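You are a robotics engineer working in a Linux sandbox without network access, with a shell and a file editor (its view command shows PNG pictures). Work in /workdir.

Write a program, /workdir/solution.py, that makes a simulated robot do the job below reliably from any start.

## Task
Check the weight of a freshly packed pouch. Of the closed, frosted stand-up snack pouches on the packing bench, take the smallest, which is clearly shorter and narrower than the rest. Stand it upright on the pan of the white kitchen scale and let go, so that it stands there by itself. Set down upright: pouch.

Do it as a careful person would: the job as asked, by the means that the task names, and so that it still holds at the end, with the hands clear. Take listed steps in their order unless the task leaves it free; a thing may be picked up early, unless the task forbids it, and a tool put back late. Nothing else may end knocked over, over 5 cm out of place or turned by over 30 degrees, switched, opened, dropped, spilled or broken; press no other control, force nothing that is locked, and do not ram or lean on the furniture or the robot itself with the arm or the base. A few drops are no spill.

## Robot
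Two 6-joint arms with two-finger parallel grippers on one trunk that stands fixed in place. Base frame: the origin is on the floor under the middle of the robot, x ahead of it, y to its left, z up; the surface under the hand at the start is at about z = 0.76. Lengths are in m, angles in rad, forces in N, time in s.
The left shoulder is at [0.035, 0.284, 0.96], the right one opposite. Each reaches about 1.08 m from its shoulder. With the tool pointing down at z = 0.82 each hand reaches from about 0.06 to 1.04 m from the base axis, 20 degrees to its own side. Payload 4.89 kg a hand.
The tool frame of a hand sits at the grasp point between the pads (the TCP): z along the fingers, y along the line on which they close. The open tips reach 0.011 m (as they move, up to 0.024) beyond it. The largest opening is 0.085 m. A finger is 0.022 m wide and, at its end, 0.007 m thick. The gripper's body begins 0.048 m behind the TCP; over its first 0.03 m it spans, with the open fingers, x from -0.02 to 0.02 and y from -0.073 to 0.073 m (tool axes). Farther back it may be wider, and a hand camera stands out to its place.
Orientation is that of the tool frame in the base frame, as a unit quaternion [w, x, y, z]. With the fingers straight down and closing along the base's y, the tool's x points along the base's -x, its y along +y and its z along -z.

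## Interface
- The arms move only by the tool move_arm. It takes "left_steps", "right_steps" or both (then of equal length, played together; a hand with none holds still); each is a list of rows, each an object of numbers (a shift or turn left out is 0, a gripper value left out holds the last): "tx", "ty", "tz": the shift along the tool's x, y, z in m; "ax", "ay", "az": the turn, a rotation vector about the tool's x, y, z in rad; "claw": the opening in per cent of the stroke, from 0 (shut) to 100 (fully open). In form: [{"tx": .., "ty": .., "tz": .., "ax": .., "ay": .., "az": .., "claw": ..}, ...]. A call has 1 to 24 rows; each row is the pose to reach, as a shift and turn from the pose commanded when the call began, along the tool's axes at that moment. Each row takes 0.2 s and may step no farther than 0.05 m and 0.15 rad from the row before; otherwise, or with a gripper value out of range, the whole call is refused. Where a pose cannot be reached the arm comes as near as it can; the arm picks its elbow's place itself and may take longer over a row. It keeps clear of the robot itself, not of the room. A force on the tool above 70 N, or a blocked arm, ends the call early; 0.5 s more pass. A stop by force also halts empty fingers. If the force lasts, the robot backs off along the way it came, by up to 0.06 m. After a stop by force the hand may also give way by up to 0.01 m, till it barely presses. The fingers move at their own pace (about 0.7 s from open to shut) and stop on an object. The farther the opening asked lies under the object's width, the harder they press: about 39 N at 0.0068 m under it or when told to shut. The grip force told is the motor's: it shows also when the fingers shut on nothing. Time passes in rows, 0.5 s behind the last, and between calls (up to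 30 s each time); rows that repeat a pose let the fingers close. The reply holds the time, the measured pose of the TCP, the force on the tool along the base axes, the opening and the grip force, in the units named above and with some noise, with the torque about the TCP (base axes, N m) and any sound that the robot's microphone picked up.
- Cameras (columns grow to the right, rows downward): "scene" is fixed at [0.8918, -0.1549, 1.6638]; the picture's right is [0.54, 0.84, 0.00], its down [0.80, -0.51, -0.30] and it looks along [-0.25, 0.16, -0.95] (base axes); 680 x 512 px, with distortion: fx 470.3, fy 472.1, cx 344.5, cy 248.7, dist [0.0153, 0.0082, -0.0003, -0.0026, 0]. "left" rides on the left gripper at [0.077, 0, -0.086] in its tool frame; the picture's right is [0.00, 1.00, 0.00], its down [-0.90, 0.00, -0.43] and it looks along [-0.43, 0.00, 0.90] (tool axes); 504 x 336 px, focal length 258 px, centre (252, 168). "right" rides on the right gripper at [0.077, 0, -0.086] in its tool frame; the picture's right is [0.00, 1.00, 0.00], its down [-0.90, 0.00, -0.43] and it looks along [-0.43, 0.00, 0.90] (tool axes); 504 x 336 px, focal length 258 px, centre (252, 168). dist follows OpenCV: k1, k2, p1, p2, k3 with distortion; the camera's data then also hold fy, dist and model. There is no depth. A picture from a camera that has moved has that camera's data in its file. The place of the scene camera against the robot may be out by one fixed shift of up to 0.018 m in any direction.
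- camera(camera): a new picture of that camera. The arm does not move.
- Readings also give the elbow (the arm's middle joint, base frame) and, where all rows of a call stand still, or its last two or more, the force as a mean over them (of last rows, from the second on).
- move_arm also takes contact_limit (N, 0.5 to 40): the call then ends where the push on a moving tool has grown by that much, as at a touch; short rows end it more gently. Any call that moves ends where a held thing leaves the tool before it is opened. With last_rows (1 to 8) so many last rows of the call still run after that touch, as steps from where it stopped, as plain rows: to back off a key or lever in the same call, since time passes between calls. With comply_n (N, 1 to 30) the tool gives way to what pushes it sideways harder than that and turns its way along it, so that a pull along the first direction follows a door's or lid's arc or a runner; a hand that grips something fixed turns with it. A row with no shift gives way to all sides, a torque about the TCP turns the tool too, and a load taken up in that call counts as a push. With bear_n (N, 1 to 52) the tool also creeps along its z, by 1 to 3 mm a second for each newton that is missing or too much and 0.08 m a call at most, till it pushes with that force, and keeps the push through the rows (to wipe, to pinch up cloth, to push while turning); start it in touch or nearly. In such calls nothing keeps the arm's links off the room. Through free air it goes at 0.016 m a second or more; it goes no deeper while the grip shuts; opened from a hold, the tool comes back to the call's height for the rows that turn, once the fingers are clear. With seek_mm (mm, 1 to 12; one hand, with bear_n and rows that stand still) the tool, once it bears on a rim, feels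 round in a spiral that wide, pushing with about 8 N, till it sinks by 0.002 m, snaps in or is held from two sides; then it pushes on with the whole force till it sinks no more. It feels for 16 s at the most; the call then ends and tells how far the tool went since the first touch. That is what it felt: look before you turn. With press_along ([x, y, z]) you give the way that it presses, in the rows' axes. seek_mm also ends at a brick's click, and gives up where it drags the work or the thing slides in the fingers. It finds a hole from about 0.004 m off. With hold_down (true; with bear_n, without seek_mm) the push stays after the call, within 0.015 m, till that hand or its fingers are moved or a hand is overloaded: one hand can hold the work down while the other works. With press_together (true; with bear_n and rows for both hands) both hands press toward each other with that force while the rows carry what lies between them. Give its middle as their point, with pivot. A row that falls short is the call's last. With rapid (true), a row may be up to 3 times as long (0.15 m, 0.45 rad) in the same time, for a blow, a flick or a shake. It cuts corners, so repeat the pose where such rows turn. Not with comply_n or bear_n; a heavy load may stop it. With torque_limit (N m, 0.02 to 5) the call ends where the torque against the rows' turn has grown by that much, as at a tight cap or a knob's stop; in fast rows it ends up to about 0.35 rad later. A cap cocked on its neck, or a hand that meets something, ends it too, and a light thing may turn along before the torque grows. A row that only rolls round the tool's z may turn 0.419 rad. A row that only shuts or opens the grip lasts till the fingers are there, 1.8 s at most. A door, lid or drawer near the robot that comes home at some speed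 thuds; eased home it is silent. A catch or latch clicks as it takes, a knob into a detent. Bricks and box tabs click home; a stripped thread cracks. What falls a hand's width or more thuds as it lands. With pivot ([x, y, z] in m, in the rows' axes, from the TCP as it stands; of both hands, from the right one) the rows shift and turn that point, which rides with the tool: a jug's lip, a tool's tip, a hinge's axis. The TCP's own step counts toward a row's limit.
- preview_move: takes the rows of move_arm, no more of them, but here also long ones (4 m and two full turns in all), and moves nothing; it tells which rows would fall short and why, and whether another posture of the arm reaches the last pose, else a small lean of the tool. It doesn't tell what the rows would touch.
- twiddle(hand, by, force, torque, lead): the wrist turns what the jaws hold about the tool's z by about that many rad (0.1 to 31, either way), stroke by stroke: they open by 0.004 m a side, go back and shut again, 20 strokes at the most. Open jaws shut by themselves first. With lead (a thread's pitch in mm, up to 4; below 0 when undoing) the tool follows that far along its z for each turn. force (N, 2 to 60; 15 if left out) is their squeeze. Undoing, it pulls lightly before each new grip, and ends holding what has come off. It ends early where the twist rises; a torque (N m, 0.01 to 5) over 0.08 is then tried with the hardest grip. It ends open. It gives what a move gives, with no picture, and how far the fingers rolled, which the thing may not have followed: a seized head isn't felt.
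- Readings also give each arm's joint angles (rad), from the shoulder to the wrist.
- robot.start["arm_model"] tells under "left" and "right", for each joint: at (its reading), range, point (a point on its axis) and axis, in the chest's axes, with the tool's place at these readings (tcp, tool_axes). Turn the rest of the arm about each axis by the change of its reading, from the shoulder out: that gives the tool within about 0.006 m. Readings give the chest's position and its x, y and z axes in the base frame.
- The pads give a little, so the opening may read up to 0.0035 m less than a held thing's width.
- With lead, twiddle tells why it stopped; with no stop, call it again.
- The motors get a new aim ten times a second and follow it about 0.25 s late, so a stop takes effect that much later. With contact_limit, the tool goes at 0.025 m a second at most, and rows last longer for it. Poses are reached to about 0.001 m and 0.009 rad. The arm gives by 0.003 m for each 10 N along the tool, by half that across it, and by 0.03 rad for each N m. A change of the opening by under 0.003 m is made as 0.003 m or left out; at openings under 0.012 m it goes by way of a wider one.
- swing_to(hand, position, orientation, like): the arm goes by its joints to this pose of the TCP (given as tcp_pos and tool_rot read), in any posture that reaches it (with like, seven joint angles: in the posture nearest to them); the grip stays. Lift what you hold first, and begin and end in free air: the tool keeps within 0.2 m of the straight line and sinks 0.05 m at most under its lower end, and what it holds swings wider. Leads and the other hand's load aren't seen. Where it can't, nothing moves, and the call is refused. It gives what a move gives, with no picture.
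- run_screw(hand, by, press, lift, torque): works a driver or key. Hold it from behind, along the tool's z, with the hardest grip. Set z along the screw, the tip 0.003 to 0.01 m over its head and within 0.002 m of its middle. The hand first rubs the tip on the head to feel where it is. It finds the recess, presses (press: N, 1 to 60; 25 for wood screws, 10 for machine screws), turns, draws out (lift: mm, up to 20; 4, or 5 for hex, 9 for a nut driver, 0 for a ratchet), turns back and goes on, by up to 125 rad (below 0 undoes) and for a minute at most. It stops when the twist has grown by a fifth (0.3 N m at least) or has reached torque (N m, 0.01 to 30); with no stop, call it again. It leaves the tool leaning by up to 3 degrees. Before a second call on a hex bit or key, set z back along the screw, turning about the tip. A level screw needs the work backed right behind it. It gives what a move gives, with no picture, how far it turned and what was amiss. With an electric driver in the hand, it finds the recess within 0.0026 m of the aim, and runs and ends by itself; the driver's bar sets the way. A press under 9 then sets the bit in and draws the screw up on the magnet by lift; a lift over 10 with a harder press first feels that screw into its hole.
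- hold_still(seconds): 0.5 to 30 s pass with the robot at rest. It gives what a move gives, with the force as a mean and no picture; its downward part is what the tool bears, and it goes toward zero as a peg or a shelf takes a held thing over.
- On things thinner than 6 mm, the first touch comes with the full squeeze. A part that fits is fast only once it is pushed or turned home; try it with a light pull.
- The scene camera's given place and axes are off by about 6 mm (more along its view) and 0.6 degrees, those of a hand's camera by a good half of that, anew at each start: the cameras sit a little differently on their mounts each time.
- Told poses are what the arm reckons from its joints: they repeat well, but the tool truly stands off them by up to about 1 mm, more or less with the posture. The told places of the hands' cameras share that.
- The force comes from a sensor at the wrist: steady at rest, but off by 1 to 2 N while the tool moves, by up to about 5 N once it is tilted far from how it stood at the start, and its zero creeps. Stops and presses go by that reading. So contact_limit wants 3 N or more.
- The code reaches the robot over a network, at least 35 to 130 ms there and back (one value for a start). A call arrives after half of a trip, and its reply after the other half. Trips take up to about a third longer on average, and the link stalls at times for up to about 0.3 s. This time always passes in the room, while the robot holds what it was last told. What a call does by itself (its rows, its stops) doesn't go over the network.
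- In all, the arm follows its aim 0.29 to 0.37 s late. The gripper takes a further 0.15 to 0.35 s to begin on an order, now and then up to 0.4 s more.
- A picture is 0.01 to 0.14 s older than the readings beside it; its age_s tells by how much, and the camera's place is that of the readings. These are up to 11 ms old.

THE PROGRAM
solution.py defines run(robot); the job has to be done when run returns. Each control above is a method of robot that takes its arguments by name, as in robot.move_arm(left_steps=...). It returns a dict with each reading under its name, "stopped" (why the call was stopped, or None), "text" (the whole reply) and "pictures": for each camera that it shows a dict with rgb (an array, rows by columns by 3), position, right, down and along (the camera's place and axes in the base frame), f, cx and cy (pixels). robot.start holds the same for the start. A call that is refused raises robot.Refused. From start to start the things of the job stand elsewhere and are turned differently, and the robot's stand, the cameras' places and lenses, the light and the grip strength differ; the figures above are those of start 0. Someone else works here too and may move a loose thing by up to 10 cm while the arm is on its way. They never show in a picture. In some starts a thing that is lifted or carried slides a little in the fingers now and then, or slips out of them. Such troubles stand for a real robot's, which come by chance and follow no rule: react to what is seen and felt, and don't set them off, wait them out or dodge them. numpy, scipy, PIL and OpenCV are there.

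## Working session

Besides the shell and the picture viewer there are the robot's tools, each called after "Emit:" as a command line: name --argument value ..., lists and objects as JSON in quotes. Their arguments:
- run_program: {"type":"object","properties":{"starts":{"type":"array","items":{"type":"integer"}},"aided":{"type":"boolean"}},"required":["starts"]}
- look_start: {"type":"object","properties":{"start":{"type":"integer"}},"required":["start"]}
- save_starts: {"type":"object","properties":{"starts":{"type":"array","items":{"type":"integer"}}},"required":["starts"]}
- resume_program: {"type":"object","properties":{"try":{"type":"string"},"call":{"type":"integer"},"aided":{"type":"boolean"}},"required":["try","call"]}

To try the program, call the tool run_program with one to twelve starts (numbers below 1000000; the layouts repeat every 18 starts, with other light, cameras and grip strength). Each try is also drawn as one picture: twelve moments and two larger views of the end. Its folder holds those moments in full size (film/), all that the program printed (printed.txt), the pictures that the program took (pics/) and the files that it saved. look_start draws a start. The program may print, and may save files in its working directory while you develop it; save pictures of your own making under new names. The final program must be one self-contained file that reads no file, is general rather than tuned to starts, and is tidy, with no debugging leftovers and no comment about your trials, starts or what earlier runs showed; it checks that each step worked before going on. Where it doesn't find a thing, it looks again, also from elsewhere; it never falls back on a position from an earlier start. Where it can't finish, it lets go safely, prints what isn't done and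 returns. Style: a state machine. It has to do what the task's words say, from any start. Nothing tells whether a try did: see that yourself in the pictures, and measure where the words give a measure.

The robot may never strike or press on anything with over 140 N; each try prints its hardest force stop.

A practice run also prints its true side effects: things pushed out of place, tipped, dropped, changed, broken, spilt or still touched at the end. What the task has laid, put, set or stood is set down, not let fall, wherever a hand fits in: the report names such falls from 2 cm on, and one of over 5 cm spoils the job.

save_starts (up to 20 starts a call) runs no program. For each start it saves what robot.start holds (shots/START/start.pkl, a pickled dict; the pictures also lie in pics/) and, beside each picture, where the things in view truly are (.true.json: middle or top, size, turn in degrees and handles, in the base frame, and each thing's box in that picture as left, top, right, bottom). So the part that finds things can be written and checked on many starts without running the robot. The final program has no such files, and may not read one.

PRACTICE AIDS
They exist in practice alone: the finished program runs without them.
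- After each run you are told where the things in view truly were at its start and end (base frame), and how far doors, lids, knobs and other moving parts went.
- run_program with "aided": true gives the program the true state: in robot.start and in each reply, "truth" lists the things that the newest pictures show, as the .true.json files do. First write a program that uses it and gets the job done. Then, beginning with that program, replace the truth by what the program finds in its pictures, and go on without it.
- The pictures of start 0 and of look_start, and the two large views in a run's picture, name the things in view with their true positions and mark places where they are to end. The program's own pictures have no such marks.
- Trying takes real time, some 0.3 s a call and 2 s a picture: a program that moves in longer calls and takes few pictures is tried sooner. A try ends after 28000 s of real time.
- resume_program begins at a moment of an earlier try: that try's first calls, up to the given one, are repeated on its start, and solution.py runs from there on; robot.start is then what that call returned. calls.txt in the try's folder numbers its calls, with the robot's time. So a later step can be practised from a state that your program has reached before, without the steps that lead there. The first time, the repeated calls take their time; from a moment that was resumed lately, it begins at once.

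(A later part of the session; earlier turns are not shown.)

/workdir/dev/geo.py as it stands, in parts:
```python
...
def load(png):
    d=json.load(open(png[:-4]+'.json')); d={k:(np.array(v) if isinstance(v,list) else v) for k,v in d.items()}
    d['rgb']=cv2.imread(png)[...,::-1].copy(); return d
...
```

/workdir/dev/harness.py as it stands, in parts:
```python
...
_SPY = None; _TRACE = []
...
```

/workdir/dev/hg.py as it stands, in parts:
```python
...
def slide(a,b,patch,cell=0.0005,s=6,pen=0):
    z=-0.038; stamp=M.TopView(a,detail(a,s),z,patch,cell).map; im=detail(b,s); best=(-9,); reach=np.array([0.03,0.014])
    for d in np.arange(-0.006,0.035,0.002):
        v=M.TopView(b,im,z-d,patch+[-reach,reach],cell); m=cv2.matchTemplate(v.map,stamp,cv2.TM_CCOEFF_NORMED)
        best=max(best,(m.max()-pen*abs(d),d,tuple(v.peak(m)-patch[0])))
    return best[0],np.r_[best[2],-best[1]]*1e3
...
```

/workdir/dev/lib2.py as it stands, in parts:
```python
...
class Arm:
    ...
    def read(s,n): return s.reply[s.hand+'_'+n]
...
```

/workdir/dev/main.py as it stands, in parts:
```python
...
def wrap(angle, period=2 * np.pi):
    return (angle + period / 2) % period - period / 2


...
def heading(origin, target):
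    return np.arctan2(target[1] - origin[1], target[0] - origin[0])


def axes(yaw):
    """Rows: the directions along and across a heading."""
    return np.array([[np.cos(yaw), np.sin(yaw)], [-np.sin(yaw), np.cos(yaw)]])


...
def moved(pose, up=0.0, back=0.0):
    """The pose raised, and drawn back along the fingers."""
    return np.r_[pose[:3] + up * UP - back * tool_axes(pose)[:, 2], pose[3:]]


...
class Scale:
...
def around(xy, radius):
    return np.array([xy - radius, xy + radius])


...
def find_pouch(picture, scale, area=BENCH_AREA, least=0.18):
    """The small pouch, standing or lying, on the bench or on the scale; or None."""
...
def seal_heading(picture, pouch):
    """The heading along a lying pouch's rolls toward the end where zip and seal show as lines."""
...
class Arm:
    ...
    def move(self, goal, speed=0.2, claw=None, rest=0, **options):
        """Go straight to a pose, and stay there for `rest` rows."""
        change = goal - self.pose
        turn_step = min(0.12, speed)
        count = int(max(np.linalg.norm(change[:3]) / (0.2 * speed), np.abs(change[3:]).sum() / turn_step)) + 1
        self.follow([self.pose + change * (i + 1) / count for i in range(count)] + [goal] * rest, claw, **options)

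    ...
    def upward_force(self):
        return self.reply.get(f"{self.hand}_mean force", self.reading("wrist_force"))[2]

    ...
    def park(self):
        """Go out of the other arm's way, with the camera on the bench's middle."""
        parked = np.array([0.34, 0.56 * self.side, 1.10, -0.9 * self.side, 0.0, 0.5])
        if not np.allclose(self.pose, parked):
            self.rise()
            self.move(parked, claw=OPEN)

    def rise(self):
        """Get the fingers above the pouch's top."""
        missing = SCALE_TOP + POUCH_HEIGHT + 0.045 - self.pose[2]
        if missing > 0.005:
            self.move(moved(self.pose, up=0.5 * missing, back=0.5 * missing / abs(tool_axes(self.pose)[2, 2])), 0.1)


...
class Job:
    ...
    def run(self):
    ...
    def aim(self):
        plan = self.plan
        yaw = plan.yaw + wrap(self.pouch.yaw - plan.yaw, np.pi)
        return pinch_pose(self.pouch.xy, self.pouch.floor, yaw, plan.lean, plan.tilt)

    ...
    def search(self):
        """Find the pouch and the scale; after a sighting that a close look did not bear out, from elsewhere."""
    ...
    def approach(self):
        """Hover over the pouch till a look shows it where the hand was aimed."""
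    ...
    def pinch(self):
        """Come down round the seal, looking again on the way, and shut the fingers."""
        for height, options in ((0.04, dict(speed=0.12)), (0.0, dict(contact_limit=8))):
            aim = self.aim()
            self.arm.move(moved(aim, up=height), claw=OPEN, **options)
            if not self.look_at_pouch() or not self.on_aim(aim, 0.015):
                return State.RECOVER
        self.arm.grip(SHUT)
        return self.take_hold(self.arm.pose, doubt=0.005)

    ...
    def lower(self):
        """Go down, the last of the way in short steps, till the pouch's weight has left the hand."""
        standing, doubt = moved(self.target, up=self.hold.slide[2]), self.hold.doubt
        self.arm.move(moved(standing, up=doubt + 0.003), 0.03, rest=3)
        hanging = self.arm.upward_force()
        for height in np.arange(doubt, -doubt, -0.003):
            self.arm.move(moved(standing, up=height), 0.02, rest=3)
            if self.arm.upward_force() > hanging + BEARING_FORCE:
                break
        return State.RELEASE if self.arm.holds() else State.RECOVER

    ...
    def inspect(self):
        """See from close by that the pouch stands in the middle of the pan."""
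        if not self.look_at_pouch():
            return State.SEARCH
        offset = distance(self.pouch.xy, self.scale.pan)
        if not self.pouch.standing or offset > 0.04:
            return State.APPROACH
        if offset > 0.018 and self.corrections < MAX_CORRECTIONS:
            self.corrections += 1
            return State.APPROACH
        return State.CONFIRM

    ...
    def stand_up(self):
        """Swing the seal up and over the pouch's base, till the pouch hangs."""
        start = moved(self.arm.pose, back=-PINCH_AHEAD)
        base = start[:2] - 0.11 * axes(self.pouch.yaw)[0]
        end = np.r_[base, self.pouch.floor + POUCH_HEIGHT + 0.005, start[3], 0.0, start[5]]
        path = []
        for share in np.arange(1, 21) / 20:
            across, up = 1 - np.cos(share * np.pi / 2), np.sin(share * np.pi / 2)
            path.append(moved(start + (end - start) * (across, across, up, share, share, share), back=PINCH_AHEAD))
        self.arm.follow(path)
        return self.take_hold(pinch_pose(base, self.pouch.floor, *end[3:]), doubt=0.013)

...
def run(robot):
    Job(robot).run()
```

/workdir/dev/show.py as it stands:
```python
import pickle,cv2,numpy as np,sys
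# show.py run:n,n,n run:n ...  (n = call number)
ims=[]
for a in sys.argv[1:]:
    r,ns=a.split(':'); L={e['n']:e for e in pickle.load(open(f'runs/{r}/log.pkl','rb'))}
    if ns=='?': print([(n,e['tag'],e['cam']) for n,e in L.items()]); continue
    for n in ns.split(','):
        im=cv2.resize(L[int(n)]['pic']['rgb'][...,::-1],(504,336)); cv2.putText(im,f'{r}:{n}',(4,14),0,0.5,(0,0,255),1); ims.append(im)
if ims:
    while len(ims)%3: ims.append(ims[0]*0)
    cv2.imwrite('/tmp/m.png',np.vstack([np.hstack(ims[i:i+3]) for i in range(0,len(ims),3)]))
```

```bash
cd /workdir; for r in 018_start3 018_start5 018_start101 018_start100; do echo == $r; awk '/STATE carry/,/STATE (approach|confirm)/' runs/$r/trace.txt | grep -v "^STATE" | sed -E 's/op [0-9.]+ g [0-9]+ //; s/pouch \[[^]]*\] //' | cut -c1-130 | head -48; done
```

```text
== 018_start3
  15 t=21.0 l [0.5769 0.0192 0.939 ] F [0.6, -0.4, -1.2] rel [-5. -0.] below 67 
  slide [-7.  1.  2.] /-4,1
  scale: [0.561 0.05 ] yaw -1 left err [-5. -0.]
  17 t=22.7 l [0.5609 0.0485 0.9411] F [0.3, -0.2, -0.9] rel [-7.  0.] below 67 
  slide [-9.  0.  0.] /-7,1
  scale: [0.56 0.05] yaw -0 left err [-6. -0.]
  19 t=25.0 l [0.5606 0.049  0.92  ] F [0.09, 0.47, -0.81] rel [-8.  1.] below 66 
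  20 t=27.4 l [0.5601 0.0498 0.9167] F [0.16, -0.05, -0.52] rel [-8.  1.] below 65 
  21 t=29.0 l [0.5598 0.0498 0.9134] F [-0.24, 0.55, 0.18] rel [-8.  1.] below 63 
  22 t=30.7 l [0.5598 0.0497 0.9134] F [-0.06, 0.73, 0.77] rel [-19.   2.] below 68 
  23 t=32.6 l [0.5598 0.0497 0.9134] F [0.02, 0.71, 0.94] rel [-19.   2.] below 68 
  24 t=34.0 l [0.5599 0.0497 0.9588] F [0.0, -0.1, -0.5] rel [-19.   2.] below 114 
  25 t=35.3 l [0.5511 0.0577 1.0104] F [-0.1, -0.3, 0.3] rel [-7.  3.] below 165 
  scale: [0.56 0.05] yaw -1 left err [-6.  0.]
  pouch: [0.542 0.068] yaw -47 floor 0.778 standing 0.80 err [-6. -3.] true [0.548, 0.065, 0.845]
  37 t=46.5 l [0.5596 0.0499 0.938 ] F [-0.8, 0.2, -0.2] rel [0. 0.] below 66 
  slide [-2. -1.  0.] /1,1
  scale: [0.56 0.05] yaw -0 left err [-6. -0.]
  39 t=48.8 l [0.5599 0.0499 0.9194] F [0.1, -0.29, -0.57] rel [-1.  0.] below 65 
  40 t=50.4 l [0.5598 0.0499 0.9162] F [-0.23, -0.01, -0.5] rel [-1.  0.] below 65 
  41 t=51.9 l [0.5598 0.0498 0.9136] F [-0.23, 0.44, -0.52] rel [-2.  1.] below 64 
  42 t=53.4 l [0.5595 0.0499 0.9103] F [-0.24, 0.04, -0.03] rel [-2.  1.] below 62 
  43 t=55.0 l [0.5597 0.05   0.9075] F [0.24, -0.02, 0.23] rel [-2.  1.] below 62 
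  44 t=56.7 l [0.5597 0.05   0.9075] F [0.32, -0.17, 0.18] rel [-10.   3.] below 62 
  45 t=58.6 l [0.5597 0.05   0.9075] F [0.37, -0.2, 0.14] rel [-10.   3.] below 62 
  46 t=60.0 l [0.5596 0.0498 0.9587] F [-0.4, -0.4, -0.5] rel [-10.   3.] below 114 
  47 t=61.3 l [0.5517 0.0584 1.01  ] F [0.1, 0.1, -0.4] rel [2. 3.] below 165 
  scale: [0.559 0.05 ] yaw -0 left err [-7. -0.]
  pouch: [0.547 0.061] yaw -45 floor 0.778 standing 0.82 err [-7. -4.] true [0.555, 0.059, 0.845]
== 018_start5
  13 t=21.4 r [0.6504 0.0784 0.9375] F [-0.2, -0.1, -0.9] rel [4. 1.] below 64 
  14 t=22.3 r [0.639  0.087  0.9381] F [0.6, -0.3, -1.5] rel [ 2. -1.] below 64 
  slide [ 1. -1.  0.] /-2,-1
  scale: none right
  scale: [0.62  0.115] yaw 0 left err [-11.  15.]
  17 t=24.1 r [0.6185 0.1164 0.9376] F [0.2, -0.3, -1.0] rel [1. 0.] below 66 
  slide [ 2. -0.  2.] /-1,1
  scale: [0.632 0.101] yaw 1 right err [1. 1.]
  19 t=26.6 r [0.6297 0.1022 0.9206] F [0.01, 0.2, -1.37] rel [-2.  0.] below 67 
  20 t=28.2 r [0.6297 0.102  0.9173] F [0.29, 0.32, -0.71] rel [-3.  0.] below 66 
  21 t=29.7 r [0.6298 0.1019 0.9145] F [-0.26, 0.3, -0.37] rel [-3.  0.] below 66 
  22 t=31.5 r [0.6298 0.102  0.9145] F [-0.2, 0.31, -0.46] rel [-8. -4.] below 68 
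  23 t=33.5 r [0.6299 0.1019 0.9145] F [0.14, 0.06, -0.33] rel [-15.  -5.] below 70 
  24 t=34.8 r [0.6274 0.1049 0.9576] F [-0.5, 0.0, -0.8] rel [-11.  -5.] below 113 
  25 t=36.2 r [0.6185 0.1129 1.0093] F [-0.1, -0.3, -1.6] rel [ 1. -5.] below 164 
  scale: [0.633 0.102] yaw -1 right err [2. 2.]
  pouch: [0.617 0.113] yaw -39 floor 0.778 standing 0.72 err [-1.  3.] true [0.616, 0.109, 0.845]
  37 t=47.5 r [0.6307 0.1043 0.9381] F [-0.3, 1.4, -1.5] rel [-2. -1.] below 67 
  slide [-1. -1.  0.] /-1,2
  scale: [0.634 0.103] yaw 1 right err [3. 3.]
  39 t=49.9 r [0.6336 0.1021 0.9187] F [0.13, 0.28, -0.01] rel [-7.  0.] below 69 
  40 t=51.5 r [0.6336 0.1023 0.9157] F [-0.17, 0.16, 0.04] rel [-7.  0.] below 68 
  41 t=53.0 r [0.6335 0.1023 0.9128] F [-0.28, 0.29, -0.03] rel [-7. -0.] below 67 
  42 t=54.6 r [0.6332 0.1024 0.91  ] F [-0.14, 0.56, -0.27] rel [-6. -0.] below 64 
  43 t=56.1 r [0.6334 0.1024 0.9071] F [-0.37, 0.96, -0.23] rel [-5. -1.] below 62 
  44 t=57.9 r [0.6334 0.1024 0.9071] F [-0.25, 0.77, -0.6] rel [-23.  -3.] below 62 
  45 t=59.8 r [0.6334 0.1024 0.9071] F [-0.15, 0.75, -0.74] rel [-23.  -3.] below 62 
  46 t=61.2 r [0.6333 0.1024 0.9581] F [0.0, 0.7, -0.9] rel [-23.  -3.] below 113 
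  47 t=62.5 r [0.6247 0.1114 1.0104] F [0.2, -0.1, -0.6] rel [-10.  -3.] below 165 
  scale: [0.632 0.103] yaw -0 right err [1. 3.]
  pouch: [0.616 0.118] yaw 138 floor 0.778 standing 0.79 err [ 1. -2.] true [0.615, 0.116, 0.845]
  59 t=74.7 r [0.6315 0.1024 0.9385] F [-0.6, 0.3, -1.3] rel [-2.  0.] below 66 
  slide [-0. -0.  0.] /-2,0
  scale: [0.634 0.101] yaw -0 right err [3. 1.]
  61 t=77.1 r [0.634  0.1009 0.9193] F [-0.02, 0.67, -1.15] rel [-3.  0.] below 65 
  62 t=78.7 r [0.634  0.1009 0.9163] F [0.26, 0.98, -1.26] rel [-2. -1.] below 65 
  63 t=80.2 r [0.6339 0.1008 0.9135] F [0.58, 0.79, -1.28] rel [-2. -1.] below 66 
  64 t=82.7 r [0.634  0.1009 0.9095] F [-0.31, 1.18, -0.93] rel [-1. -1.] below 64 
  65 t=84.2 r [0.6337 0.1011 0.9068] F [0.32, 0.83, 0.0] rel [-1. -1.] below 63 
  66 t=86.0 r [0.6337 0.1011 0.9068] F [0.33, 0.85, 0.09] rel [-2.  2.] below 62 
  67 t=88.2 r [0.6336 0.1011 0.9068] F [0.4, 0.79, 0.01] rel [-5. -3.] below 62 
  68 t=89.5 r [0.6337 0.1009 0.9579] F [-0.1, 0.7, -1.2] rel [-5. -3.] below 113 
  69 t=90.9 r [0.6254 0.1094 1.0097] F [-0.7, -0.2, -0.8] rel [ 6. -3.] below 165 
  scale: [0.631 0.102] yaw 1 right err [0. 2.]
  pouch: [0.629 0.105] yaw 133 floor 0.778 standing 0.83 err [ 1. -2.] true [0.628, 0.103, 0.845]
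== 018_start101
  13 t=19.2 l [0.7378 0.2085 0.9415] F [-0.2, 0.2, -0.2] rel [0. 3.] below 72 
  slide [-4. -0.  6.] /1,7
  scale: [0.744 0.23 ] yaw -0 left err [-4.  2.]
  15 t=20.6 l [0.7443 0.2301 0.9438] F [0.0, -0.3, -0.6] rel [-7.  4.] below 70 
  slide [-9.  1.  4.] /-6,5
  scale: [0.745 0.23 ] yaw -0 left err [-3.  2.]
  17 t=22.9 l [0.7445 0.2302 0.9228] F [0.12, 0.35, -0.13] rel [-9.  0.] below 68 
  18 t=24.5 l [0.7443 0.2301 0.9196] F [-0.19, 0.34, 0.14] rel [-7.  0.] below 69 
  19 t=26.1 l [0.7444 0.2302 0.9166] F [-0.5, 0.73, 0.66] rel [-7.  0.] below 68 
  20 t=27.6 l [0.7444 0.2304 0.914 ] F [-0.37, 0.52, 0.46] rel [-6.  0.] below 66 
  21 t=29.2 l [0.7446 0.2303 0.9111] F [-0.53, 0.51, 1.07] rel [-7. -1.] below 65 
  22 t=30.9 l [0.7446 0.2303 0.9111] F [-0.4, 0.33, 0.63] rel [-21.   1.] below 66 
  23 t=32.9 l [0.7446 0.2303 0.9111] F [-0.32, 0.23, 0.42] rel [-22.   1.] below 66 
  24 t=34.3 l [0.7444 0.2303 0.9578] F [-0.2, 0.3, -0.2] rel [-22.   1.] below 113 
  25 t=35.7 l [0.7361 0.2385 1.0097] F [0.0, 0.5, 0.2] rel [-10.   2.] below 165 
  scale: [0.743 0.23 ] yaw -0 left err [-5.  2.]
  pouch: [0.725 0.252] yaw 134 floor 0.778 standing 0.82 err [7. 0.] true [0.73, 0.247, 0.845]
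  37 t=47.3 l [0.744  0.2301 0.9454] F [-0.2, -0.1, -0.6] rel [15.  1.] below 74 
  slide [ 5. -0. 10.] /14,10
  scale: [0.745 0.23 ] yaw -1 left err [-3.  2.]
  39 t=49.5 l [0.745  0.2301 0.9291] F [-0.08, 0.26, -0.39] rel [17.  0.] below 73 
  40 t=51.0 l [0.7448 0.2301 0.9261] F [-0.38, 0.23, -0.07] rel [18.  1.] below 73 
  41 t=52.6 l [0.7448 0.2303 0.923 ] F [-0.19, 0.06, -0.17] rel [22.  1.] below 72 
  42 t=54.2 l [0.7448 0.2302 0.9197] F [-0.03, -0.02, -0.2] rel [22.  1.] below 72 
  43 t=55.7 l [0.745  0.2302 0.9168] F [-0.06, -0.04, 0.34] rel [23.  0.] below 70 
  44 t=57.5 l [0.745  0.2302 0.9168] F [-0.03, 0.02, 0.45] rel [31.  2.] below 72 
  45 t=59.7 l [0.7449 0.2298 0.9167] F [0.32, 0.31, 0.22] rel [30.  3.] below 72 
  46 t=61.0 l [0.7446 0.2298 0.958 ] F [-0.4, 0.1, -0.5] rel [31.  3.] below 113 
  47 t=62.4 l [0.7366 0.2385 1.0097] F [0.6, 0.6, -0.5] rel [42.  2.] below 165 
  scale: [0.744 0.23 ] yaw -0 left err [-4.  2.]
  pouch: [0.761 0.217] yaw -46 floor 0.778 standing 0.84 err [-9.  0.] true [0.768, 0.21, 0.845]
  59 t=73.8 l [0.7447 0.2304 0.9394] F [0.2, 0.3, -1.0] rel [ 4. -1.] below 66 
  slide [-2.  1.  4.] /4,2
  scale: [0.744 0.23 ] yaw -0 left err [-4.  2.]
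  61 t=76.0 l [0.7441 0.2302 0.9231] F [-0.05, 0.47, -0.31] rel [9. 1.] below 69 
  62 t=77.6 l [0.744  0.2304 0.9197] F [0.36, 0.14, -0.2] rel [6. 1.] below 72 
  63 t=79.1 l [0.7441 0.2305 0.9164] F [0.29, 0.15, 0.08] rel [4. 2.] below 70 
  64 t=80.7 l [0.7442 0.2303 0.9139] F [-0.46, 0.52, 0.21] rel [4. 1.] below 69 
  65 t=82.2 l [0.7439 0.2305 0.9112] F [-0.13, 0.73, 0.26] rel [5. 1.] below 67 
  66 t=84.0 l [0.7439 0.2304 0.9106] F [-0.03, 0.22, -0.13] rel [1. 3.] below 66 
  67 t=86.4 l [0.7439 0.2304 0.9106] F [0.03, 0.02, -0.22] rel [1. 3.] below 66 
  68 t=87.7 l [0.7442 0.2305 0.9583] F [-0.4, 0.3, 0.5] rel [1. 3.] below 113 
  69 t=89.1 l [0.7357 0.2382 1.0104] F [0.2, 0.3, 0.0] rel [12.  4.] below 165 
  scale: [0.743 0.23 ] yaw -0 left err [-5.  2.]
  pouch: [0.74  0.239] yaw -45 floor 0.778 standing 0.83 err [-9. -0.] true [0.747, 0.232, 0.845]
== 018_start100
  13 t=18.5 l [0.7073 0.2205 0.9424] F [0.0, -0.5, -0.8] rel [-5.  1.] below 70 
  slide [-2.  0.  4.] /-5,5
  scale: [0.699 0.23 ] yaw -1 left err [ 1. -3.]
  15 t=20.7 l [0.6993 0.2302 0.9234] F [-0.47, 0.35, -0.2] rel [-6. -0.] below 70 
  16 t=22.3 l [0.6994 0.2302 0.9201] F [0.11, 0.88, 0.06] rel [-5. -1.] below 67 
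  17 t=23.8 l [0.6988 0.2299 0.917 ] F [-0.75, 0.02, -0.34] rel [-4. -2.] below 67 
  18 t=25.3 l [0.6986 0.2299 0.9139] F [-0.97, -0.27, 0.01] rel [-4. -2.] below 66 
  19 t=26.9 l [0.6986 0.2299 0.911 ] F [-0.49, 0.56, 0.1] rel [-3. -1.] below 64 
  20 t=28.6 l [0.6986 0.2299 0.9111] F [-0.41, 0.67, 0.31] rel [-11.  -3.] below 66 
  21 t=30.5 l [0.6986 0.2299 0.911 ] F [-0.45, 0.68, 0.38] rel [-12.  -4.] below 66 
  22 t=31.9 l [0.6988 0.23   0.9582] F [0.1, 0.5, -0.4] rel [-12.  -4.] below 113 
  23 t=33.2 l [0.6902 0.2215 1.0103] F [0.1, 0.5, 0.1] rel [ 0. -4.] below 165 
  scale: [0.699 0.229] yaw -0 left err [ 1. -4.]
  pouch: [0.692 0.214] yaw 44 floor 0.778 standing 0.82 err [-4. -3.] true [0.693, 0.219, 0.845]
```

```bash
cd /workdir; cat > dev/rel.py <<'EOF'
import sys,re,glob
for f in sorted(glob.glob('runs/%s*/trace.txt'%sys.argv[1])):
    out=[]; st=''
    for l in open(f):
        if l.startswith('STATE'): st=l.split()[1]; 
        m=re.search(r'op ([\d.]+) g (\d+).*rel \[ *(-?\d+)\.? +(-?\d+)\.?\] below (\d+)',l)
        if l.startswith('STATE') and st in('lift','carry','lower','release'): out.append(st[:2]+':')
        if m and st=='pinch' and float(m[1])<0.01: out.append('\n     g%s %s,%s'%(m[2],m[3],m[5]))
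        if m and (st in('lift','carry','lower') or st=='release' and 0.05<float(m[1])<0.07 and int(m[5])<90): out.append('%s,%s'%(m[3],m[5]) if st!='lower' else m[3])
        m=re.search(r'slide \[ *(-?\d+)\. +(-?\d+)\. +(-?\d+)',l)
        if m: out.append('{%s,%s}'%(m[1],m[3]))
    print(f.split('/')[1],' '.join(out))
EOF
python3 dev/rel.py 018
```

```text
018_start100 
     g35 2,66 li: 2,68 {2,4} ca: -5,70 {-2,4} lo: -6 -5 -4 -4 -3 re: -12,66
018_start101 
     g32 7,65 li: 5,68 {-1,4} ca: 0,72 {-4,6} -7,70 {-9,4} lo: -9 -7 -7 -6 -7 re: -22,66 
     g32 10,67 li: 15,74 {5,8} ca: 15,74 {5,10} lo: 17 18 22 22 23 re: 30,72 
     g32 9,66 li: 6,67 {-0,2} ca: 4,66 {-2,4} lo: 9 6 4 4 5 re: 1,66
018_start102 
     g14 3,66 li: 3,70 {-0,4} ca: 6,71 {4,10} lo: 2 2 1 3 2 re: 0,72
018_start11 
     g19 2,66 li: -6,111 
     g19 5,64 li: 12,111 
     g20 2,65 li: 4,63 {2,2} ca: 41,113 
     g19 4,64 li: 1,62 {-2,0} ca: -6,62 {-4,0} lo: -7 -5 -5 -4 -2 re: -3,62
018_start17 
     g23 2,66 li: -1,67 {-1,2} ca: -5,74 {-2,10} lo: -6 -6 -5 -5 -6 re: -12,72
018_start2 
     g38 -2,65 li: -2,68 {1,4} ca: -1,68 {1,0} lo: -3 -3 -6 -6 -6 re: -7,62
018_start3 
     g19 7,66 li: -4,66 {-8,0} ca: -5,67 {-7,2} -7,67 {-9,0} lo: -8 -8 -8 re: -19,68 
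     g20 6,66 li: -1,68 {-3,0} ca: 0,66 {-2,0} lo: -1 -1 -2 -2 -2 re: -10,62
018_start5 
     g15 5,64 li: 5,64 {1,0} ca: 4,64 2,64 {1,0} 1,66 {2,2} lo: -2 -3 -3 re: -15,70 
     g15 2,66 li: -1,66 {-1,0} ca: -2,67 {-1,0} lo: -7 -7 -7 -6 -5 re: -23,62 
     g15 1,66 li: -1,67 {-1,0} ca: -2,66 {-0,0} lo: -3 -2 -2 -1 -1 re: -5,62
```

```bash
cd /workdir; python3 - <<'EOF'
s=open('dev/main.py').read()
def rep(a,b,n=1):
    global s
    assert s.count(a)==n,(a,s.count(a)); s=s.replace(a,b)
rep('''        standing, doubt = moved(self.target, up=self.hold.slide[2]), self.hold.doubt
        self.arm.move(moved(standing, up=doubt + 0.003), 0.03, rest=3)
        hanging = self.arm.upward_force()
        for height in np.arange(doubt, -doubt, -0.003):
''','''        (along, _, down), doubt = self.hold.slide, self.hold.doubt
        standing = moved(self.target, up=down)
        standing[:2] -= 2 * along * axes(standing[3])[0]    # the base swings out twice as far as the rolls
        self.arm.move(moved(standing, up=doubt + 0.004), 0.04, rest=3)
        hanging = self.arm.upward_force()
        for height in np.arange(doubt, -doubt - 0.001, -0.003):
''')
rep("doubt=0.005","doubt=0.003")
rep("doubt=0.013","doubt=0.012")
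rep("offset > 0.018 and","offset > 0.022 and")
open('dev/main.py','w').write(s)
EOF
cat > dev/x4.py <<'EOF'

def _topple(job,rng,away):
    job.search(); job.approach(); a=job.arm; aim=job.aim(); side=axes(aim[3])[1]
    sg=rng.choice([-1,1])
    if away and job.pouch.xy[0]+sg*side[0]*0.13>0.93: sg=-sg
    d=side*sg; aim[4]=0
    a.move(moved(aim,up=0.05)-np.r_[d*0.03,0,0,0,0],claw=0); a.move(aim-np.r_[d*0.03,0,0,0,0],0.1)
    try: a.move(aim+np.r_[d*0.055,0,0,0,0],0.08)
    except Stopped: pass
    a.rise(); a.park()
def _run(robot):
    rng=np.random.default_rng(int(robot.start['pictures']['scene']['rgb'].sum())); job=Job(robot)
    for away in (True,False):
        n=len(_TRACE); _topple(job,rng,away); del _TRACE[n:]
        _TRACE.append('\n TOPPLED %s'%_SPY.K['small unlabelled']['centre'])
        job.misses=job.corrections=0; job.pouch=None; job.run()
        if job.trouble: _TRACE.append(job.trouble); break
EOF
cat dev/main.py dev/harness.py dev/x4.py > solution.py
```

```text
(no output)
```

Emit:
run_program --starts '[103,104,105,106,107,108]' --aided true

```text
start 103: the program ran to its end; ended at 195 s after 119 calls; force stops 0; side effects: none; picture: runs/019_start103/film.png
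truly, at the start (base frame, m): small unlabelled pink wafer roll pouch middle [0.861, -0.364, 0.828], turned 11.0 degrees; kitchen scale pan top [0.561, 0.1, 0.778], turned -90.0 degrees; kitchen scale middle [0.543, 0.1, 0.769], turned -90.0 degrees; kitchen scale tare button middle [0.457, 0.045, 0.779], slid to -0.0 (shut 0.0, open 0.002); memo pad middle [0.679, -0.17, 0.764], turned -110.0 degrees; clear wrapper middle [0.721, -0.14, 0.76], its own corners [[0.688, -0.101, 0.76], [0.68, -0.17, 0.76], [0.755, -0.178, 0.76], [0.762, -0.109, 0.76]], 100% lying open; tea carton flap middle [0.827, -0.288, 0.768], turned to 52.0 degrees (shut 0.0, open 88.0); charging cable tip middle [0.764, 0.334, 0.763], turned -122.0 degrees
truly, at the end (base frame, m): small unlabelled pink wafer roll pouch middle [0.567, 0.085, 0.845]; kitchen scale pan top [0.561, 0.1, 0.778], turned -90.0 degrees
truly, parts that move: kitchen scale tare button slides from 0 (shut) to 2 (open) mm: -0 at the start, -0 to -0 on the way, -0 at the end; tea carton flap turns from 0 (shut) to 88 (open) degrees: 52 at the start, 52 to 52 on the way, 52 at the end
TRACE 
 TOPPLED [0.877, -0.455, 0.775] SEARCH ap SURVEY sc < the force on the tool c z0.791> st li {-25,34/15,21} lo re in ap R pi li <SLIP z0.938> RECOVER ap R pi li {5,6/0,1} ca lo re in co 
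 TOPPLED [0.49, 0.151, 0.793] SEARCH ap SURVEY sc st <SLIP z0.915> RECOVER ap SURVEY sc < the force on the tool c z0.809> st li {9,0/1,27} ca {5,10/-3,25} lo re in co END [  6. -15.  67.]

start 104: the program ran to its end; ended at 317 s after 212 calls; force stops 0; side effects: memo pad was pushed out of place; picture: runs/019_start104/film.png
truly, at the start (base frame, m): small unlabelled pink wafer roll pouch middle [0.743, -0.267, 0.828], turned 27.0 degrees; kitchen scale pan top [0.648, 0.286, 0.778], turned -90.0 degrees; kitchen scale tare button middle [0.544, 0.231, 0.779], slid to -0.0 (shut 0.0, open 0.002); kitchen scale middle [0.63, 0.286, 0.769], turned -90.0 degrees; memo pad middle [0.679, -0.12, 0.764], turned -110.0 degrees; tea carton flap middle [0.827, -0.238, 0.768], turned to 52.0 degrees (shut 0.0, open 88.0); clear wrapper middle [0.721, -0.09, 0.76], its own corners [[0.688, -0.051, 0.76], [0.68, -0.12, 0.76], [0.755, -0.128, 0.76], [0.762, -0.059, 0.76]], 100% lying open; charging cable tip middle [0.764, 0.384, 0.763], turned -122.0 degrees; tea carton middle [0.893, -0.234, 0.772], turned 94.0 degrees; foil tea packet middle [0.895, -0.233, 0.77], turned 94.0 degrees; mains lead plug middle [0.637, 0.503, 0.767], turned -128.0 degrees; jelly cup middle [0.905, -0.164, 0.772], turned -90.0 degrees
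truly, at the end (base frame, m): small unlabelled pink wafer roll pouch middle [0.655, 0.292, 0.845]; kitchen scale pan top [0.648, 0.286, 0.778], turned -90.0 degrees
truly, parts that move: kitchen scale tare button slides from 0 (shut) to 2 (open) mm: -0 at the start, -0 to -0 on the way, -0 at the end; tea carton flap turns from 0 (shut) to 88 (open) degrees: 52 at the start, 52 to 52 on the way, 52 at the end
TRACE 
 TOPPLED [0.703, -0.19, 0.78] SEARCH ap SURVEY sc < the force on the tool c z0.790> RECOVER ap SURVEY sc < the force on the tool c z0.790> RECOVER ap SURVEY sc < the force on the tool c z0.790> RECOVER ap SURVEY sc < the force on the tool c z0.798> st li {1,8/4,20} ca lo re in ap R0,10 pi li <SLIP z0.938> RECOVER ap R0,10 pi li {-1,26/3,26} lo re in ap R0,10 pi li {-1,18/2,18} lo re in ap R0,10 pi li <SLIP z0.938> RECOVER ap R0,10 pi li ca lo re in co 
 TOPPLED [0.712, 0.208, 0.792] SEARCH ap SURVEY sc st <SLIP z0.868> RECOVER ap SURVEY ap L SURVEY sc st li {-3,4/-7,21} ca {-4,4/-8,20} lo re in co END [ 7.  6. 67.]

start 105: the program ran to its end; ended at 108 s after 64 calls; force stops 0; side effects: none; picture: runs/019_start105/film.png
truly, at the start (base frame, m): small unlabelled pink wafer roll pouch middle [0.773, 0.009, 0.828], turned 172.0 degrees; kitchen scale pan top [0.605, 0.1, 0.778], turned -90.0 degrees; memo pad middle [0.729, -0.17, 0.764], turned -110.0 degrees; kitchen scale middle [0.587, 0.1, 0.769], turned -90.0 degrees; kitchen scale tare button middle [0.501, 0.045, 0.779], slid to -0.0 (shut 0.0, open 0.002); clear wrapper middle [0.771, -0.14, 0.76], its own corners [[0.738, -0.101, 0.76], [0.73, -0.17, 0.76], [0.805, -0.178, 0.76], [0.812, -0.109, 0.76]], 100% lying open; tea carton flap middle [0.877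, -0.288, 0.768], turned to 52.0 degrees (shut 0.0, open 88.0); mains lead plug middle [0.687, 0.453, 0.767], turned -128.0 degrees; charging cable tip middle [0.814, 0.334, 0.763], turned -122.0 degrees; foil tea packet middle [0.945, -0.283, 0.77], turned 94.0 degrees; tea carton middle [0.943, -0.284, 0.772], turned 94.0 degrees; jelly cup middle [0.955, -0.214, 0.772], turned -90.0 degrees
truly, at the end (base frame, m): small unlabelled pink wafer roll pouch middle [0.616, 0.097, 0.845]; kitchen scale pan top [0.605, 0.1, 0.778], turned -90.0 degrees
truly, parts that move: kitchen scale tare button slides from 0 (shut) to 2 (open) mm: -0 at the start, -0 to -0 on the way, -0 at the end; tea carton flap turns from 0 (shut) to 88 (open) degrees: 52 at the start, 52 to 52 on the way, 52 at the end
TRACE 
 TOPPLED [0.788, 0.101, 0.775] SEARCH ap SURVEY sc < the force on the tool c z0.791> st li {-19,0/2,27} ca {-10,32/-14,19} lo re in co 
 TOPPLED [0.531, 0.042, 0.794] SEARCH ap SURVEY sc st li {-1,0/11,15} ca {-1,2/9,18} lo re in co END [11. -3. 67.]

start 106: the program ran to its end; ended at 14 s after 8 calls; force stops 0; side effects: pink pouch tipped; picture: runs/019_start106/film.png
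truly, at the start (base frame, m): small unlabelled pink wafer roll pouch middle [0.797, -0.03, 0.827], turned 89.0 degrees; kitchen scale pan top [0.614, 0.05, 0.778], turned -90.0 degrees; kitchen scale tare button middle [0.51, -0.005, 0.779], slid to -0.0 (shut 0.0, open 0.002); memo pad middle [0.779, -0.22, 0.764], turned -110.0 degrees; kitchen scale middle [0.596, 0.05, 0.769], turned -90.0 degrees; clear wrapper middle [0.821, -0.19, 0.76], its own corners [[0.788, -0.151, 0.76], [0.78, -0.22, 0.76], [0.855, -0.228, 0.76], [0.862, -0.159, 0.76]], 100% lying open; mains lead plug middle [0.737, 0.403, 0.767], turned -128.0 degrees
truly, at the end (base frame, m): small unlabelled pink wafer roll pouch middle [0.888, -0.031, 0.776]; kitchen scale pan top [0.614, 0.05, 0.778], turned -90.0 degrees; clear wrapper middle [0.821, -0.19, 0.76], its own corners [[0.788, -0.151, 0.76], [0.78, -0.22, 0.76], [0.855, -0.228, 0.76], [0.862, -0.159, 0.76]], 100% lying open; spiral biscuit middle [1.052, -0.087, 0.791], turned 128.0 degrees; spiral biscuit middle [1.055, -0.036, 0.78], turned 79.0 degrees; spiral biscuit middle [1.051, -0.09, 0.778], turned -111.0 degrees; spiral biscuit middle [1.069, -0.061, 0.801], turned 151.0 degrees; spiral biscuit middle [1.067, -0.02, 0.784], turned -38.0 degrees; memo pad middle [0.779, -0.22, 0.764], turned -110.0 degrees; spiral biscuit middle [1.076, -0.054, 0.796], turned 114.0 degrees; spiral biscuit middle [1.061, -0.071, 0.77], turned -115.0 degrees; spiral biscuit middle [1.078, -0.087, 0.805], turned -81.0 degrees; spiral biscuit middle [1.057, -0.113, 0.777], turned 137.0 degrees; spiral biscuit middle [1.072, -0.046, 0.773], turned -18.0 degrees; spiral biscuit middle [1.093, -0.088, 0.805], turned 59.0 degrees; spiral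 biscuit middle [1.098, -0.103, 0.798], turned 4.0 degrees
truly, parts that move: kitchen scale tare button slides from 0 (shut) to 2 (open) mm: -0 at the start, -0 to -0 on the way, -0 at the end
TRACE SEARCH ap L <POUCH [ 91.  -1. -51.]> * missing, back=0.5 * missing / abs(tool_axes(self.pose)[2, 2])), 0.1)
    ~~~~~~~~~^^^^^^^^^^^^^^^^^^^^^^^^^^^^^^^^^^^^^^^^^^^^^^^^^^^^^^^^^^^^^^^^^^^^^^^^^^^^^^^^^^^^^^^^^^^^^^^
  File "solution.py", line 405, in move
    self.follow([self.pose + change * (i + 1) / count for i in range(count)] + [goal] * rest, claw, **options)
    ~~~~~~~~~~~^^^^^^^^^^^^^^^^^^^^^^^^^^^^^^^^^^^^^^^^^^^^^^^^^^^^^^^^^^^^^^^^^^^^^^^^^^^^^^^^^^^^^^^^^^^^^^^
  File "solution.py", line 420, in follow
    raise Stopped(self.reply["stopped"] or "the pose is out of reach")
<run_path>.Stopped: the pose is out of reach
 END [274. -81.  -2.]

start 107: the program ran to its end; ended at 155 s after 104 calls; force stops 0; side effects: pink pouch tipped; picture: runs/019_start107/film.png
truly, at the start (base frame, m): small unlabelled pink wafer roll pouch middle [0.777, 0.028, 0.827], turned -39.0 degrees; kitchen scale pan top [0.568, 0.15, 0.778], turned -90.0 degrees; memo pad middle [0.729, -0.12, 0.764], turned -110.0 degrees; kitchen scale middle [0.55, 0.15, 0.769], turned -90.0 degrees; kitchen scale tare button middle [0.464, 0.095, 0.779], slid to -0.0 (shut 0.0, open 0.002); clear wrapper middle [0.771, -0.09, 0.76], its own corners [[0.738, -0.051, 0.76], [0.73, -0.12, 0.76], [0.805, -0.128, 0.76], [0.812, -0.059, 0.76]], 100% lying open; charging cable tip middle [0.814, 0.384, 0.763], turned -122.0 degrees; mains lead plug middle [0.687, 0.503, 0.767], turned -128.0 degrees; charging cable middle [0.774, 0.566, 0.763]; tea carton flap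 middle [0.877, -0.238, 0.768], turned to 52.0 degrees (shut 0.0, open 88.0)
truly, at the end (base frame, m): small unlabelled pink wafer roll pouch middle [0.545, 0.126, 0.793]; kitchen scale pan top [0.568, 0.15, 0.778], turned -90.0 degrees
truly, parts that move: kitchen scale tare button slides from 0 (shut) to 2 (open) mm: -0 at the start, -0 to -0 on the way, -0 at the end; tea carton flap turns from 0 (shut) to 88 (open) degrees: 52 at the start, 52 to 52 on the way, 52 at the end
TRACE 
 TOPPLED [0.72, -0.039, 0.779] SEARCH ap SURVEY sc < the force on the tool c z0.791> st li {7,32/3,23} lo re in ap L pi li ca lo re in ap L pi li ca lo re in co 
 TOPPLED [0.509, 0.093, 0.793] SEARCH ap SURVEY sc st <SLIP z0.884> RECOVER ap SURVEY sc GIVEUP the pouch has fallen over where no hand gets under its seal END [-23. -24.  15.]

start 108: the program ran to its end; ended at 28 s after 14 calls; force stops 0; side effects: pink pouch tipped; pink pouch was dropped, not set down; small unlabelled pink wafer roll pouch was let fall 5 cm into its place; picture: runs/019_start108/film.png
truly, at the start (base frame, m): small unlabelled pink wafer roll pouch middle [0.908, -0.149, 0.828], turned -125.0 degrees; kitchen scale pan top [0.69, 0.1, 0.778], turned -90.0 degrees; memo pad middle [0.779, -0.17, 0.764], turned -110.0 degrees; kitchen scale tare button middle [0.586, 0.045, 0.779], slid to -0.0 (shut 0.0, open 0.002); kitchen scale middle [0.672, 0.1, 0.769], turned -90.0 degrees; clear wrapper middle [0.821, -0.14, 0.76], its own corners [[0.788, -0.101, 0.76], [0.78, -0.17, 0.76], [0.855, -0.178, 0.76], [0.862, -0.109, 0.76]], 100% lying open; tea carton flap middle [0.927, -0.288, 0.768], turned to 52.0 degrees (shut 0.0, open 88.0); foil tea packet middle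 [0.995, -0.283, 0.77], turned 94.0 degrees; tea carton middle [0.993, -0.284, 0.772], turned 94.0 degrees; jelly cup middle [1.005, -0.214, 0.772], turned -90.0 degrees
truly, at the end (base frame, m): small unlabelled pink wafer roll pouch middle [0.837, -0.089, 0.776]; kitchen scale pan top [0.69, 0.1, 0.778], turned -90.0 degrees
truly, parts that move: kitchen scale tare button slides from 0 (shut) to 2 (open) mm: -0 at the start, -0 to -0 on the way, -0 at the end; tea carton flap turns from 0 (shut) to 88 (open) degrees: 52 at the start, 52 to 52 on the way, 52 at the end
TRACE 
 TOPPLED [0.837, -0.089, 0.776] SEARCH ap SURVEY sc GIVEUP the pouch has fallen over where no hand gets under its seal END [ 147. -189.   -2.]
```

```bash
cd /workdir; tail -22 runs/019_start108/trace.txt | cut -c1-170; echo; tail -32 runs/019_start107/trace.txt | cut -c1-170; python3 dev/show.py 019_start108:? 019_start107:? 019_start104:? | cut -c1-900
```

```text
  2 t=3.4 l [0.34   0.5594 1.1001] op 0.0853 g 0 F [1.9, 1.5, -0.2] pouch [0.908, -0.149, 0.828] rel [908.   0.] below 272 
  3 t=6.1 r [ 0.9061 -0.1687  0.9922] op 0.0853 g 0 F [0.3, 0.5, 0.1] pouch [0.908, -0.149, 0.828] rel [18.  9.] below 164 
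  scale: none right
  pouch: [ 0.908 -0.149] yaw 56 floor 0.760 standing 0.83 err [-1.  0.] true [0.908, -0.149, 0.828]
  5 t=8.0 r [ 0.9317 -0.1675  0.9432] op 0.0000 g 21 F [0.4, 0.0, -0.1] pouch [0.908, -0.149, 0.828] rel [ 2. 30.] below 115 
  6 t=9.3 r [ 0.9315 -0.1676  0.8936] op 0.0000 g 21 F [0.0, 0.0, 0.2] pouch [0.908, -0.149, 0.828] rel [ 2. 30.] below 66 
  7 t=11.2 r [ 0.8616 -0.1186  0.8925] op 0.0000 g 21 F [0.5, -0.7, 0.2] pouch [0.837, -0.089, 0.775] rel [10. 37.] below 117 
  8 t=12.7 r [ 0.8605 -0.1221  0.9577] op 0.0000 g 20 F [0.1, -0.1, -0.1] pouch [0.837, -0.089, 0.776] rel [14. 38.] below 182 
  9 t=17.0 r [ 0.3397 -0.5591  1.1003] op 0.0853 g 0 F [0.4, -1.0, -0.4] pouch [0.837, -0.089, 0.776] rel [678. -95.] below 324 
STATE search
  scale: [0.697 0.091] yaw -0 scene err [ 7. -9.]
  pouch: [ 0.865 -0.117] yaw -32 floor 0.760 LYING 0.94 err [39. -8.] true [0.837, -0.089, 0.776]
STATE approach
STATE survey
  11 t=21.4 r [ 0.8374 -0.1268  0.9804] op 0.0853 g 0 F [0.0, -0.2, 0.3] pouch [0.837, -0.089, 0.776] rel [13. 36.] below 204 
  scale: none right
  pouch: [ 0.856 -0.105] yaw -31 floor 0.760 LYING 0.91 err [25. -4.] true [0.837, -0.089, 0.776]
STATE scoop
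STATE give_up
Not done: the small pouch is not known to stand on the scale's pan, as the pouch has fallen over where no hand gets under its seal.
  13 t=23.6 r [ 0.8377 -0.1271  0.9798] op 0.0592 g 0 F [-0.12, -0.2, -0.06] pouch [0.837, -0.089, 0.776] rel [13. 36.] below 204 
  14 t=27.8 r [ 0.3401 -0.56    1.1001] op 0.0853 g 0 F [0.7, -1.0, -0.8] pouch [0.837, -0.089, 0.776] rel [678. -97.] below 324 

  pouch: [0.509 0.112] yaw 44 floor 0.778 LYING 0.97 err [13. 14.] true [0.509, 0.093, 0.793]
STATE approach
STATE survey
  88 t=129.0 l [0.484  0.129  0.9803] op 0.0852 g 0 F [0.6, 0.3, 0.9] pouch [0.509, 0.093, 0.793] rel [ 41. -15.] below 187 
  scale: [0.568 0.152] yaw -1 left err [-0.  2.]
  pouch: [0.521 0.119] yaw 44 floor 0.778 LYING 0.97 err [26. 10.] true [0.509, 0.093, 0.793]
STATE scoop
  90 t=131.1 l [0.4566 0.0578 0.9802] op 0.0400 g 0 F [0.2, -1.0, -0.2] pouch [0.509, 0.093, 0.793] rel [10. 62.] below 187 
  91 t=133.1 l [0.4573 0.0586 0.8486] op 0.0400 g 0 F [0.4, -1.0, 0.5] pouch [0.509, 0.093, 0.793] rel [10. 61.] below 56 
  92 t=135.6 l [0.4572 0.0588 0.8049] op 0.0400 g 0 F [-0.4, -1.2, 0.8] pouch [0.509, 0.093, 0.792] rel [10. 61.] below 13 
  93 t=136.4 l [0.457  0.0588 0.8088] op 0.0400 g 0 F [0.6, -0.5, -0.1] pouch [0.509, 0.093, 0.792] rel [11. 61.] below 17 
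  94 t=138.8 l [0.4879 0.0878 0.8093] op 0.0400 g 0 F [-0.5, -1.7, 0.0] pouch [0.54, 0.118, 0.793] rel [14. 59.] below 16 
  95 t=140.9 l [0.4879 0.0877 0.8093] op 0.0012 g 35 F [-0.27, -1.7, -0.04] pouch [0.546, 0.127, 0.792] rel [11. 69.] below 17 
STATE stand_up
  96 t=143.2 l [0.5066 0.1055 0.8843] op 0.0000 g 33 F [0.1, 0.0, 0.0] pouch [0.545, 0.126, 0.794] rel [11. 42.] below 90 stopped in row 9 (left hand): the held thing lef
STAND_UP: stopped in row 9 (left hand): the held thing left the tool; the commanded pose is now the measured one
STATE recover
  97 t=145.0 l [0.5066 0.1055 0.8844] op 0.0600 g 0 F [0.11, -0.13, 0.12] pouch [0.545, 0.126, 0.793] rel [11. 42.] below 91 
  98 t=146.5 l [0.4996 0.0986 0.9582] op 0.0600 g 0 F [0.5, -0.7, -0.3] pouch [0.545, 0.126, 0.793] rel [11. 52.] below 165 
  99 t=147.8 l [0.4818 0.098  1.007 ] op 0.0848 g 0 F [0.1, -0.5, -0.7] pouch [0.545, 0.126, 0.793] rel [23. 65.] below 214 
  scale: [0.57  0.152] yaw 2 left err [2. 2.]
  pouch: [0.56  0.145] yaw 32 floor 0.778 LYING 0.85 err [23.  8.] true [0.545, 0.126, 0.793]
STATE approach
STATE survey
  101 t=149.8 l [0.5339 0.16   0.9798] op 0.0848 g 0 F [-0.1, -0.9, 0.7] pouch [0.545, 0.126, 0.793] rel [ 26. -24.] below 187 
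  scale: [0.57  0.152] yaw 1 left err [2. 2.]
  pouch: [0.56  0.148] yaw 34 floor 0.778 LYING 0.97 err [25. 10.] true [0.545, 0.126, 0.793]
STATE scoop
STATE give_up
Not done: the small pouch is not known to stand on the scale's pan, as the pouch has fallen over where no hand gets under its seal.
  103 t=151.7 l [0.5339 0.1599 0.9799] op 0.0600 g 0 F [0.11, -0.61, 0.78] pouch [0.545, 0.126, 0.793] rel [ 26. -24.] below 187 
  104 t=154.8 l [0.34   0.5601 1.1   ] op 0.0848 g 0 F [0.0, 0.3, 0.1] pouch [0.545, 0.126, 0.793] rel [ 467. -109.] below 307 
[(1, 'search', 'scene'), (4, 'approach', 'right'), (10, 'search', 'scene'), (12, 'survey', 'right')]
[(1, 'search', 'scene'), (4, 'approach', 'left'), (10, 'search', 'scene'), (12, 'survey', 'left'), (20, 'stand_up', 'left'), (22, 'lift', 'left'), (37, 'inspect', 'left'), (39, 'approach', 'left'), (41, 'pinch', 'left'), (43, 'pinch', 'left'), (45, 'pinch', 'left'), (47, 'lift', 'left'), (49, 'carry', 'left'), (56, 'inspect', 'left'), (58, 'approach', 'left'), (60, 'pinch', 'left'), (62, 'pinch', 'left'), (64, 'pinch', 'left'), (66, 'lift', 'left'), (68, 'carry', 'left'), (76, 'inspect', 'left'), (78, 'confirm', 'scene'), (79, 'search', 'scene'), (81, 'approach', 'left'), (87, 'search', 'scene'), (89, 'survey', 'left'), (100, 'recover', 'left'), (102, 'survey', 'left')]
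[(1, 'search', 'scene'), (4, 'approach', 'right'), (10, 'search', 'scene'), (12, 'survey', 'right'), (22, 'recover', 'right'), (24, 'survey', 'right'), (34, 'recover', 'right'), (36, 'survey', 'right'), (46, 'recover', 'right'), (48, 'survey', 'right'), (56, 'stand_up', 'right'), (58, 'lift', 'right'), (71, 'inspect', 'right'), (73, 'approach', 'right'), (75, 'pinch', 'right'), (77, 'pinch', 'right'), (79, 'pinch', 'right'), (85, 'recover', 'right'), (87, 'approach', 'right'), (89, 'pinch', 'right'), (91, 'pinch', 'right'), (93, 'pinch', 'right'), (95, 'lift', 'right'), (104, 'inspect', 'right'), (106, 'approach', 'right'), (108, 'pinch', 'right'), (110, 'pinch', 'right'), (112, 'pinch', 'right'), (114, 'lift', 'right'), (123, 'inspect', 'right'), (125, 'approach', 'right'), (127, 'pinch', 'right'), (129, 'pinch', 'right'), (131, 'pinch', 'right'), (137, 'recover', 'right'), (139, 'appro
```

```bash
cd /workdir; python3 dev/show.py 019_start108:12 019_start107:89,102 019_start104:12,24,48; cat > /tmp/a.py <<'EOF'
import sys; sys.path.insert(0,'dev')
import main as M, numpy as np, pickle, glob
for f in sorted(glob.glob('runs/019*/log.pkl')):
    for e in pickle.load(open(f,'rb')):
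        if e['tag']!='survey': continue
        sc=M.Scale(np.array(e['pan']['top'][:2])-(0.018,0),0.0); t=np.array(e['pouch']['centre'])
        p=M.find_pouch(e['pic'],sc,M.around(t[:2],0.15),0.3)
        if p and not p.standing: print(f[5:-8],e['n'],p.xy.round(3),'head %.0f true %.0f'%(np.degrees(M.wrap(M.seal_heading(e['pic'],p))),np.degrees(M.heading(p.xy,t))))
EOF
python3 /tmp/a.py
```

```text
019_start103 12 [ 0.865 -0.437] head -73 true -57
019_start103 85 [0.507 0.131] head 132 true 130
019_start103 98 [0.532 0.118] head 136 true 134
019_start104 12 [ 0.709 -0.212] head -67 true 105
019_start104 24 [ 0.696 -0.177] head -69 true 107
019_start104 36 [ 0.685 -0.145] head -71 true 98
019_start104 48 [ 0.677 -0.106] head -78 true 96
019_start104 173 [0.696 0.222] head -44 true -42
019_start104 190 [0.664 0.251] head -41 true -40
019_start105 12 [0.778 0.081] head 85 true 62
019_start105 43 [0.548 0.061] head -141 true -131
019_start107 12 [ 0.729 -0.013] head -122 true -109
019_start107 89 [0.521 0.119] head -136 true -115
019_start107 102 [0.56  0.148] head -146 true -124
019_start108 12 [ 0.856 -0.105] head -30 true 140
```

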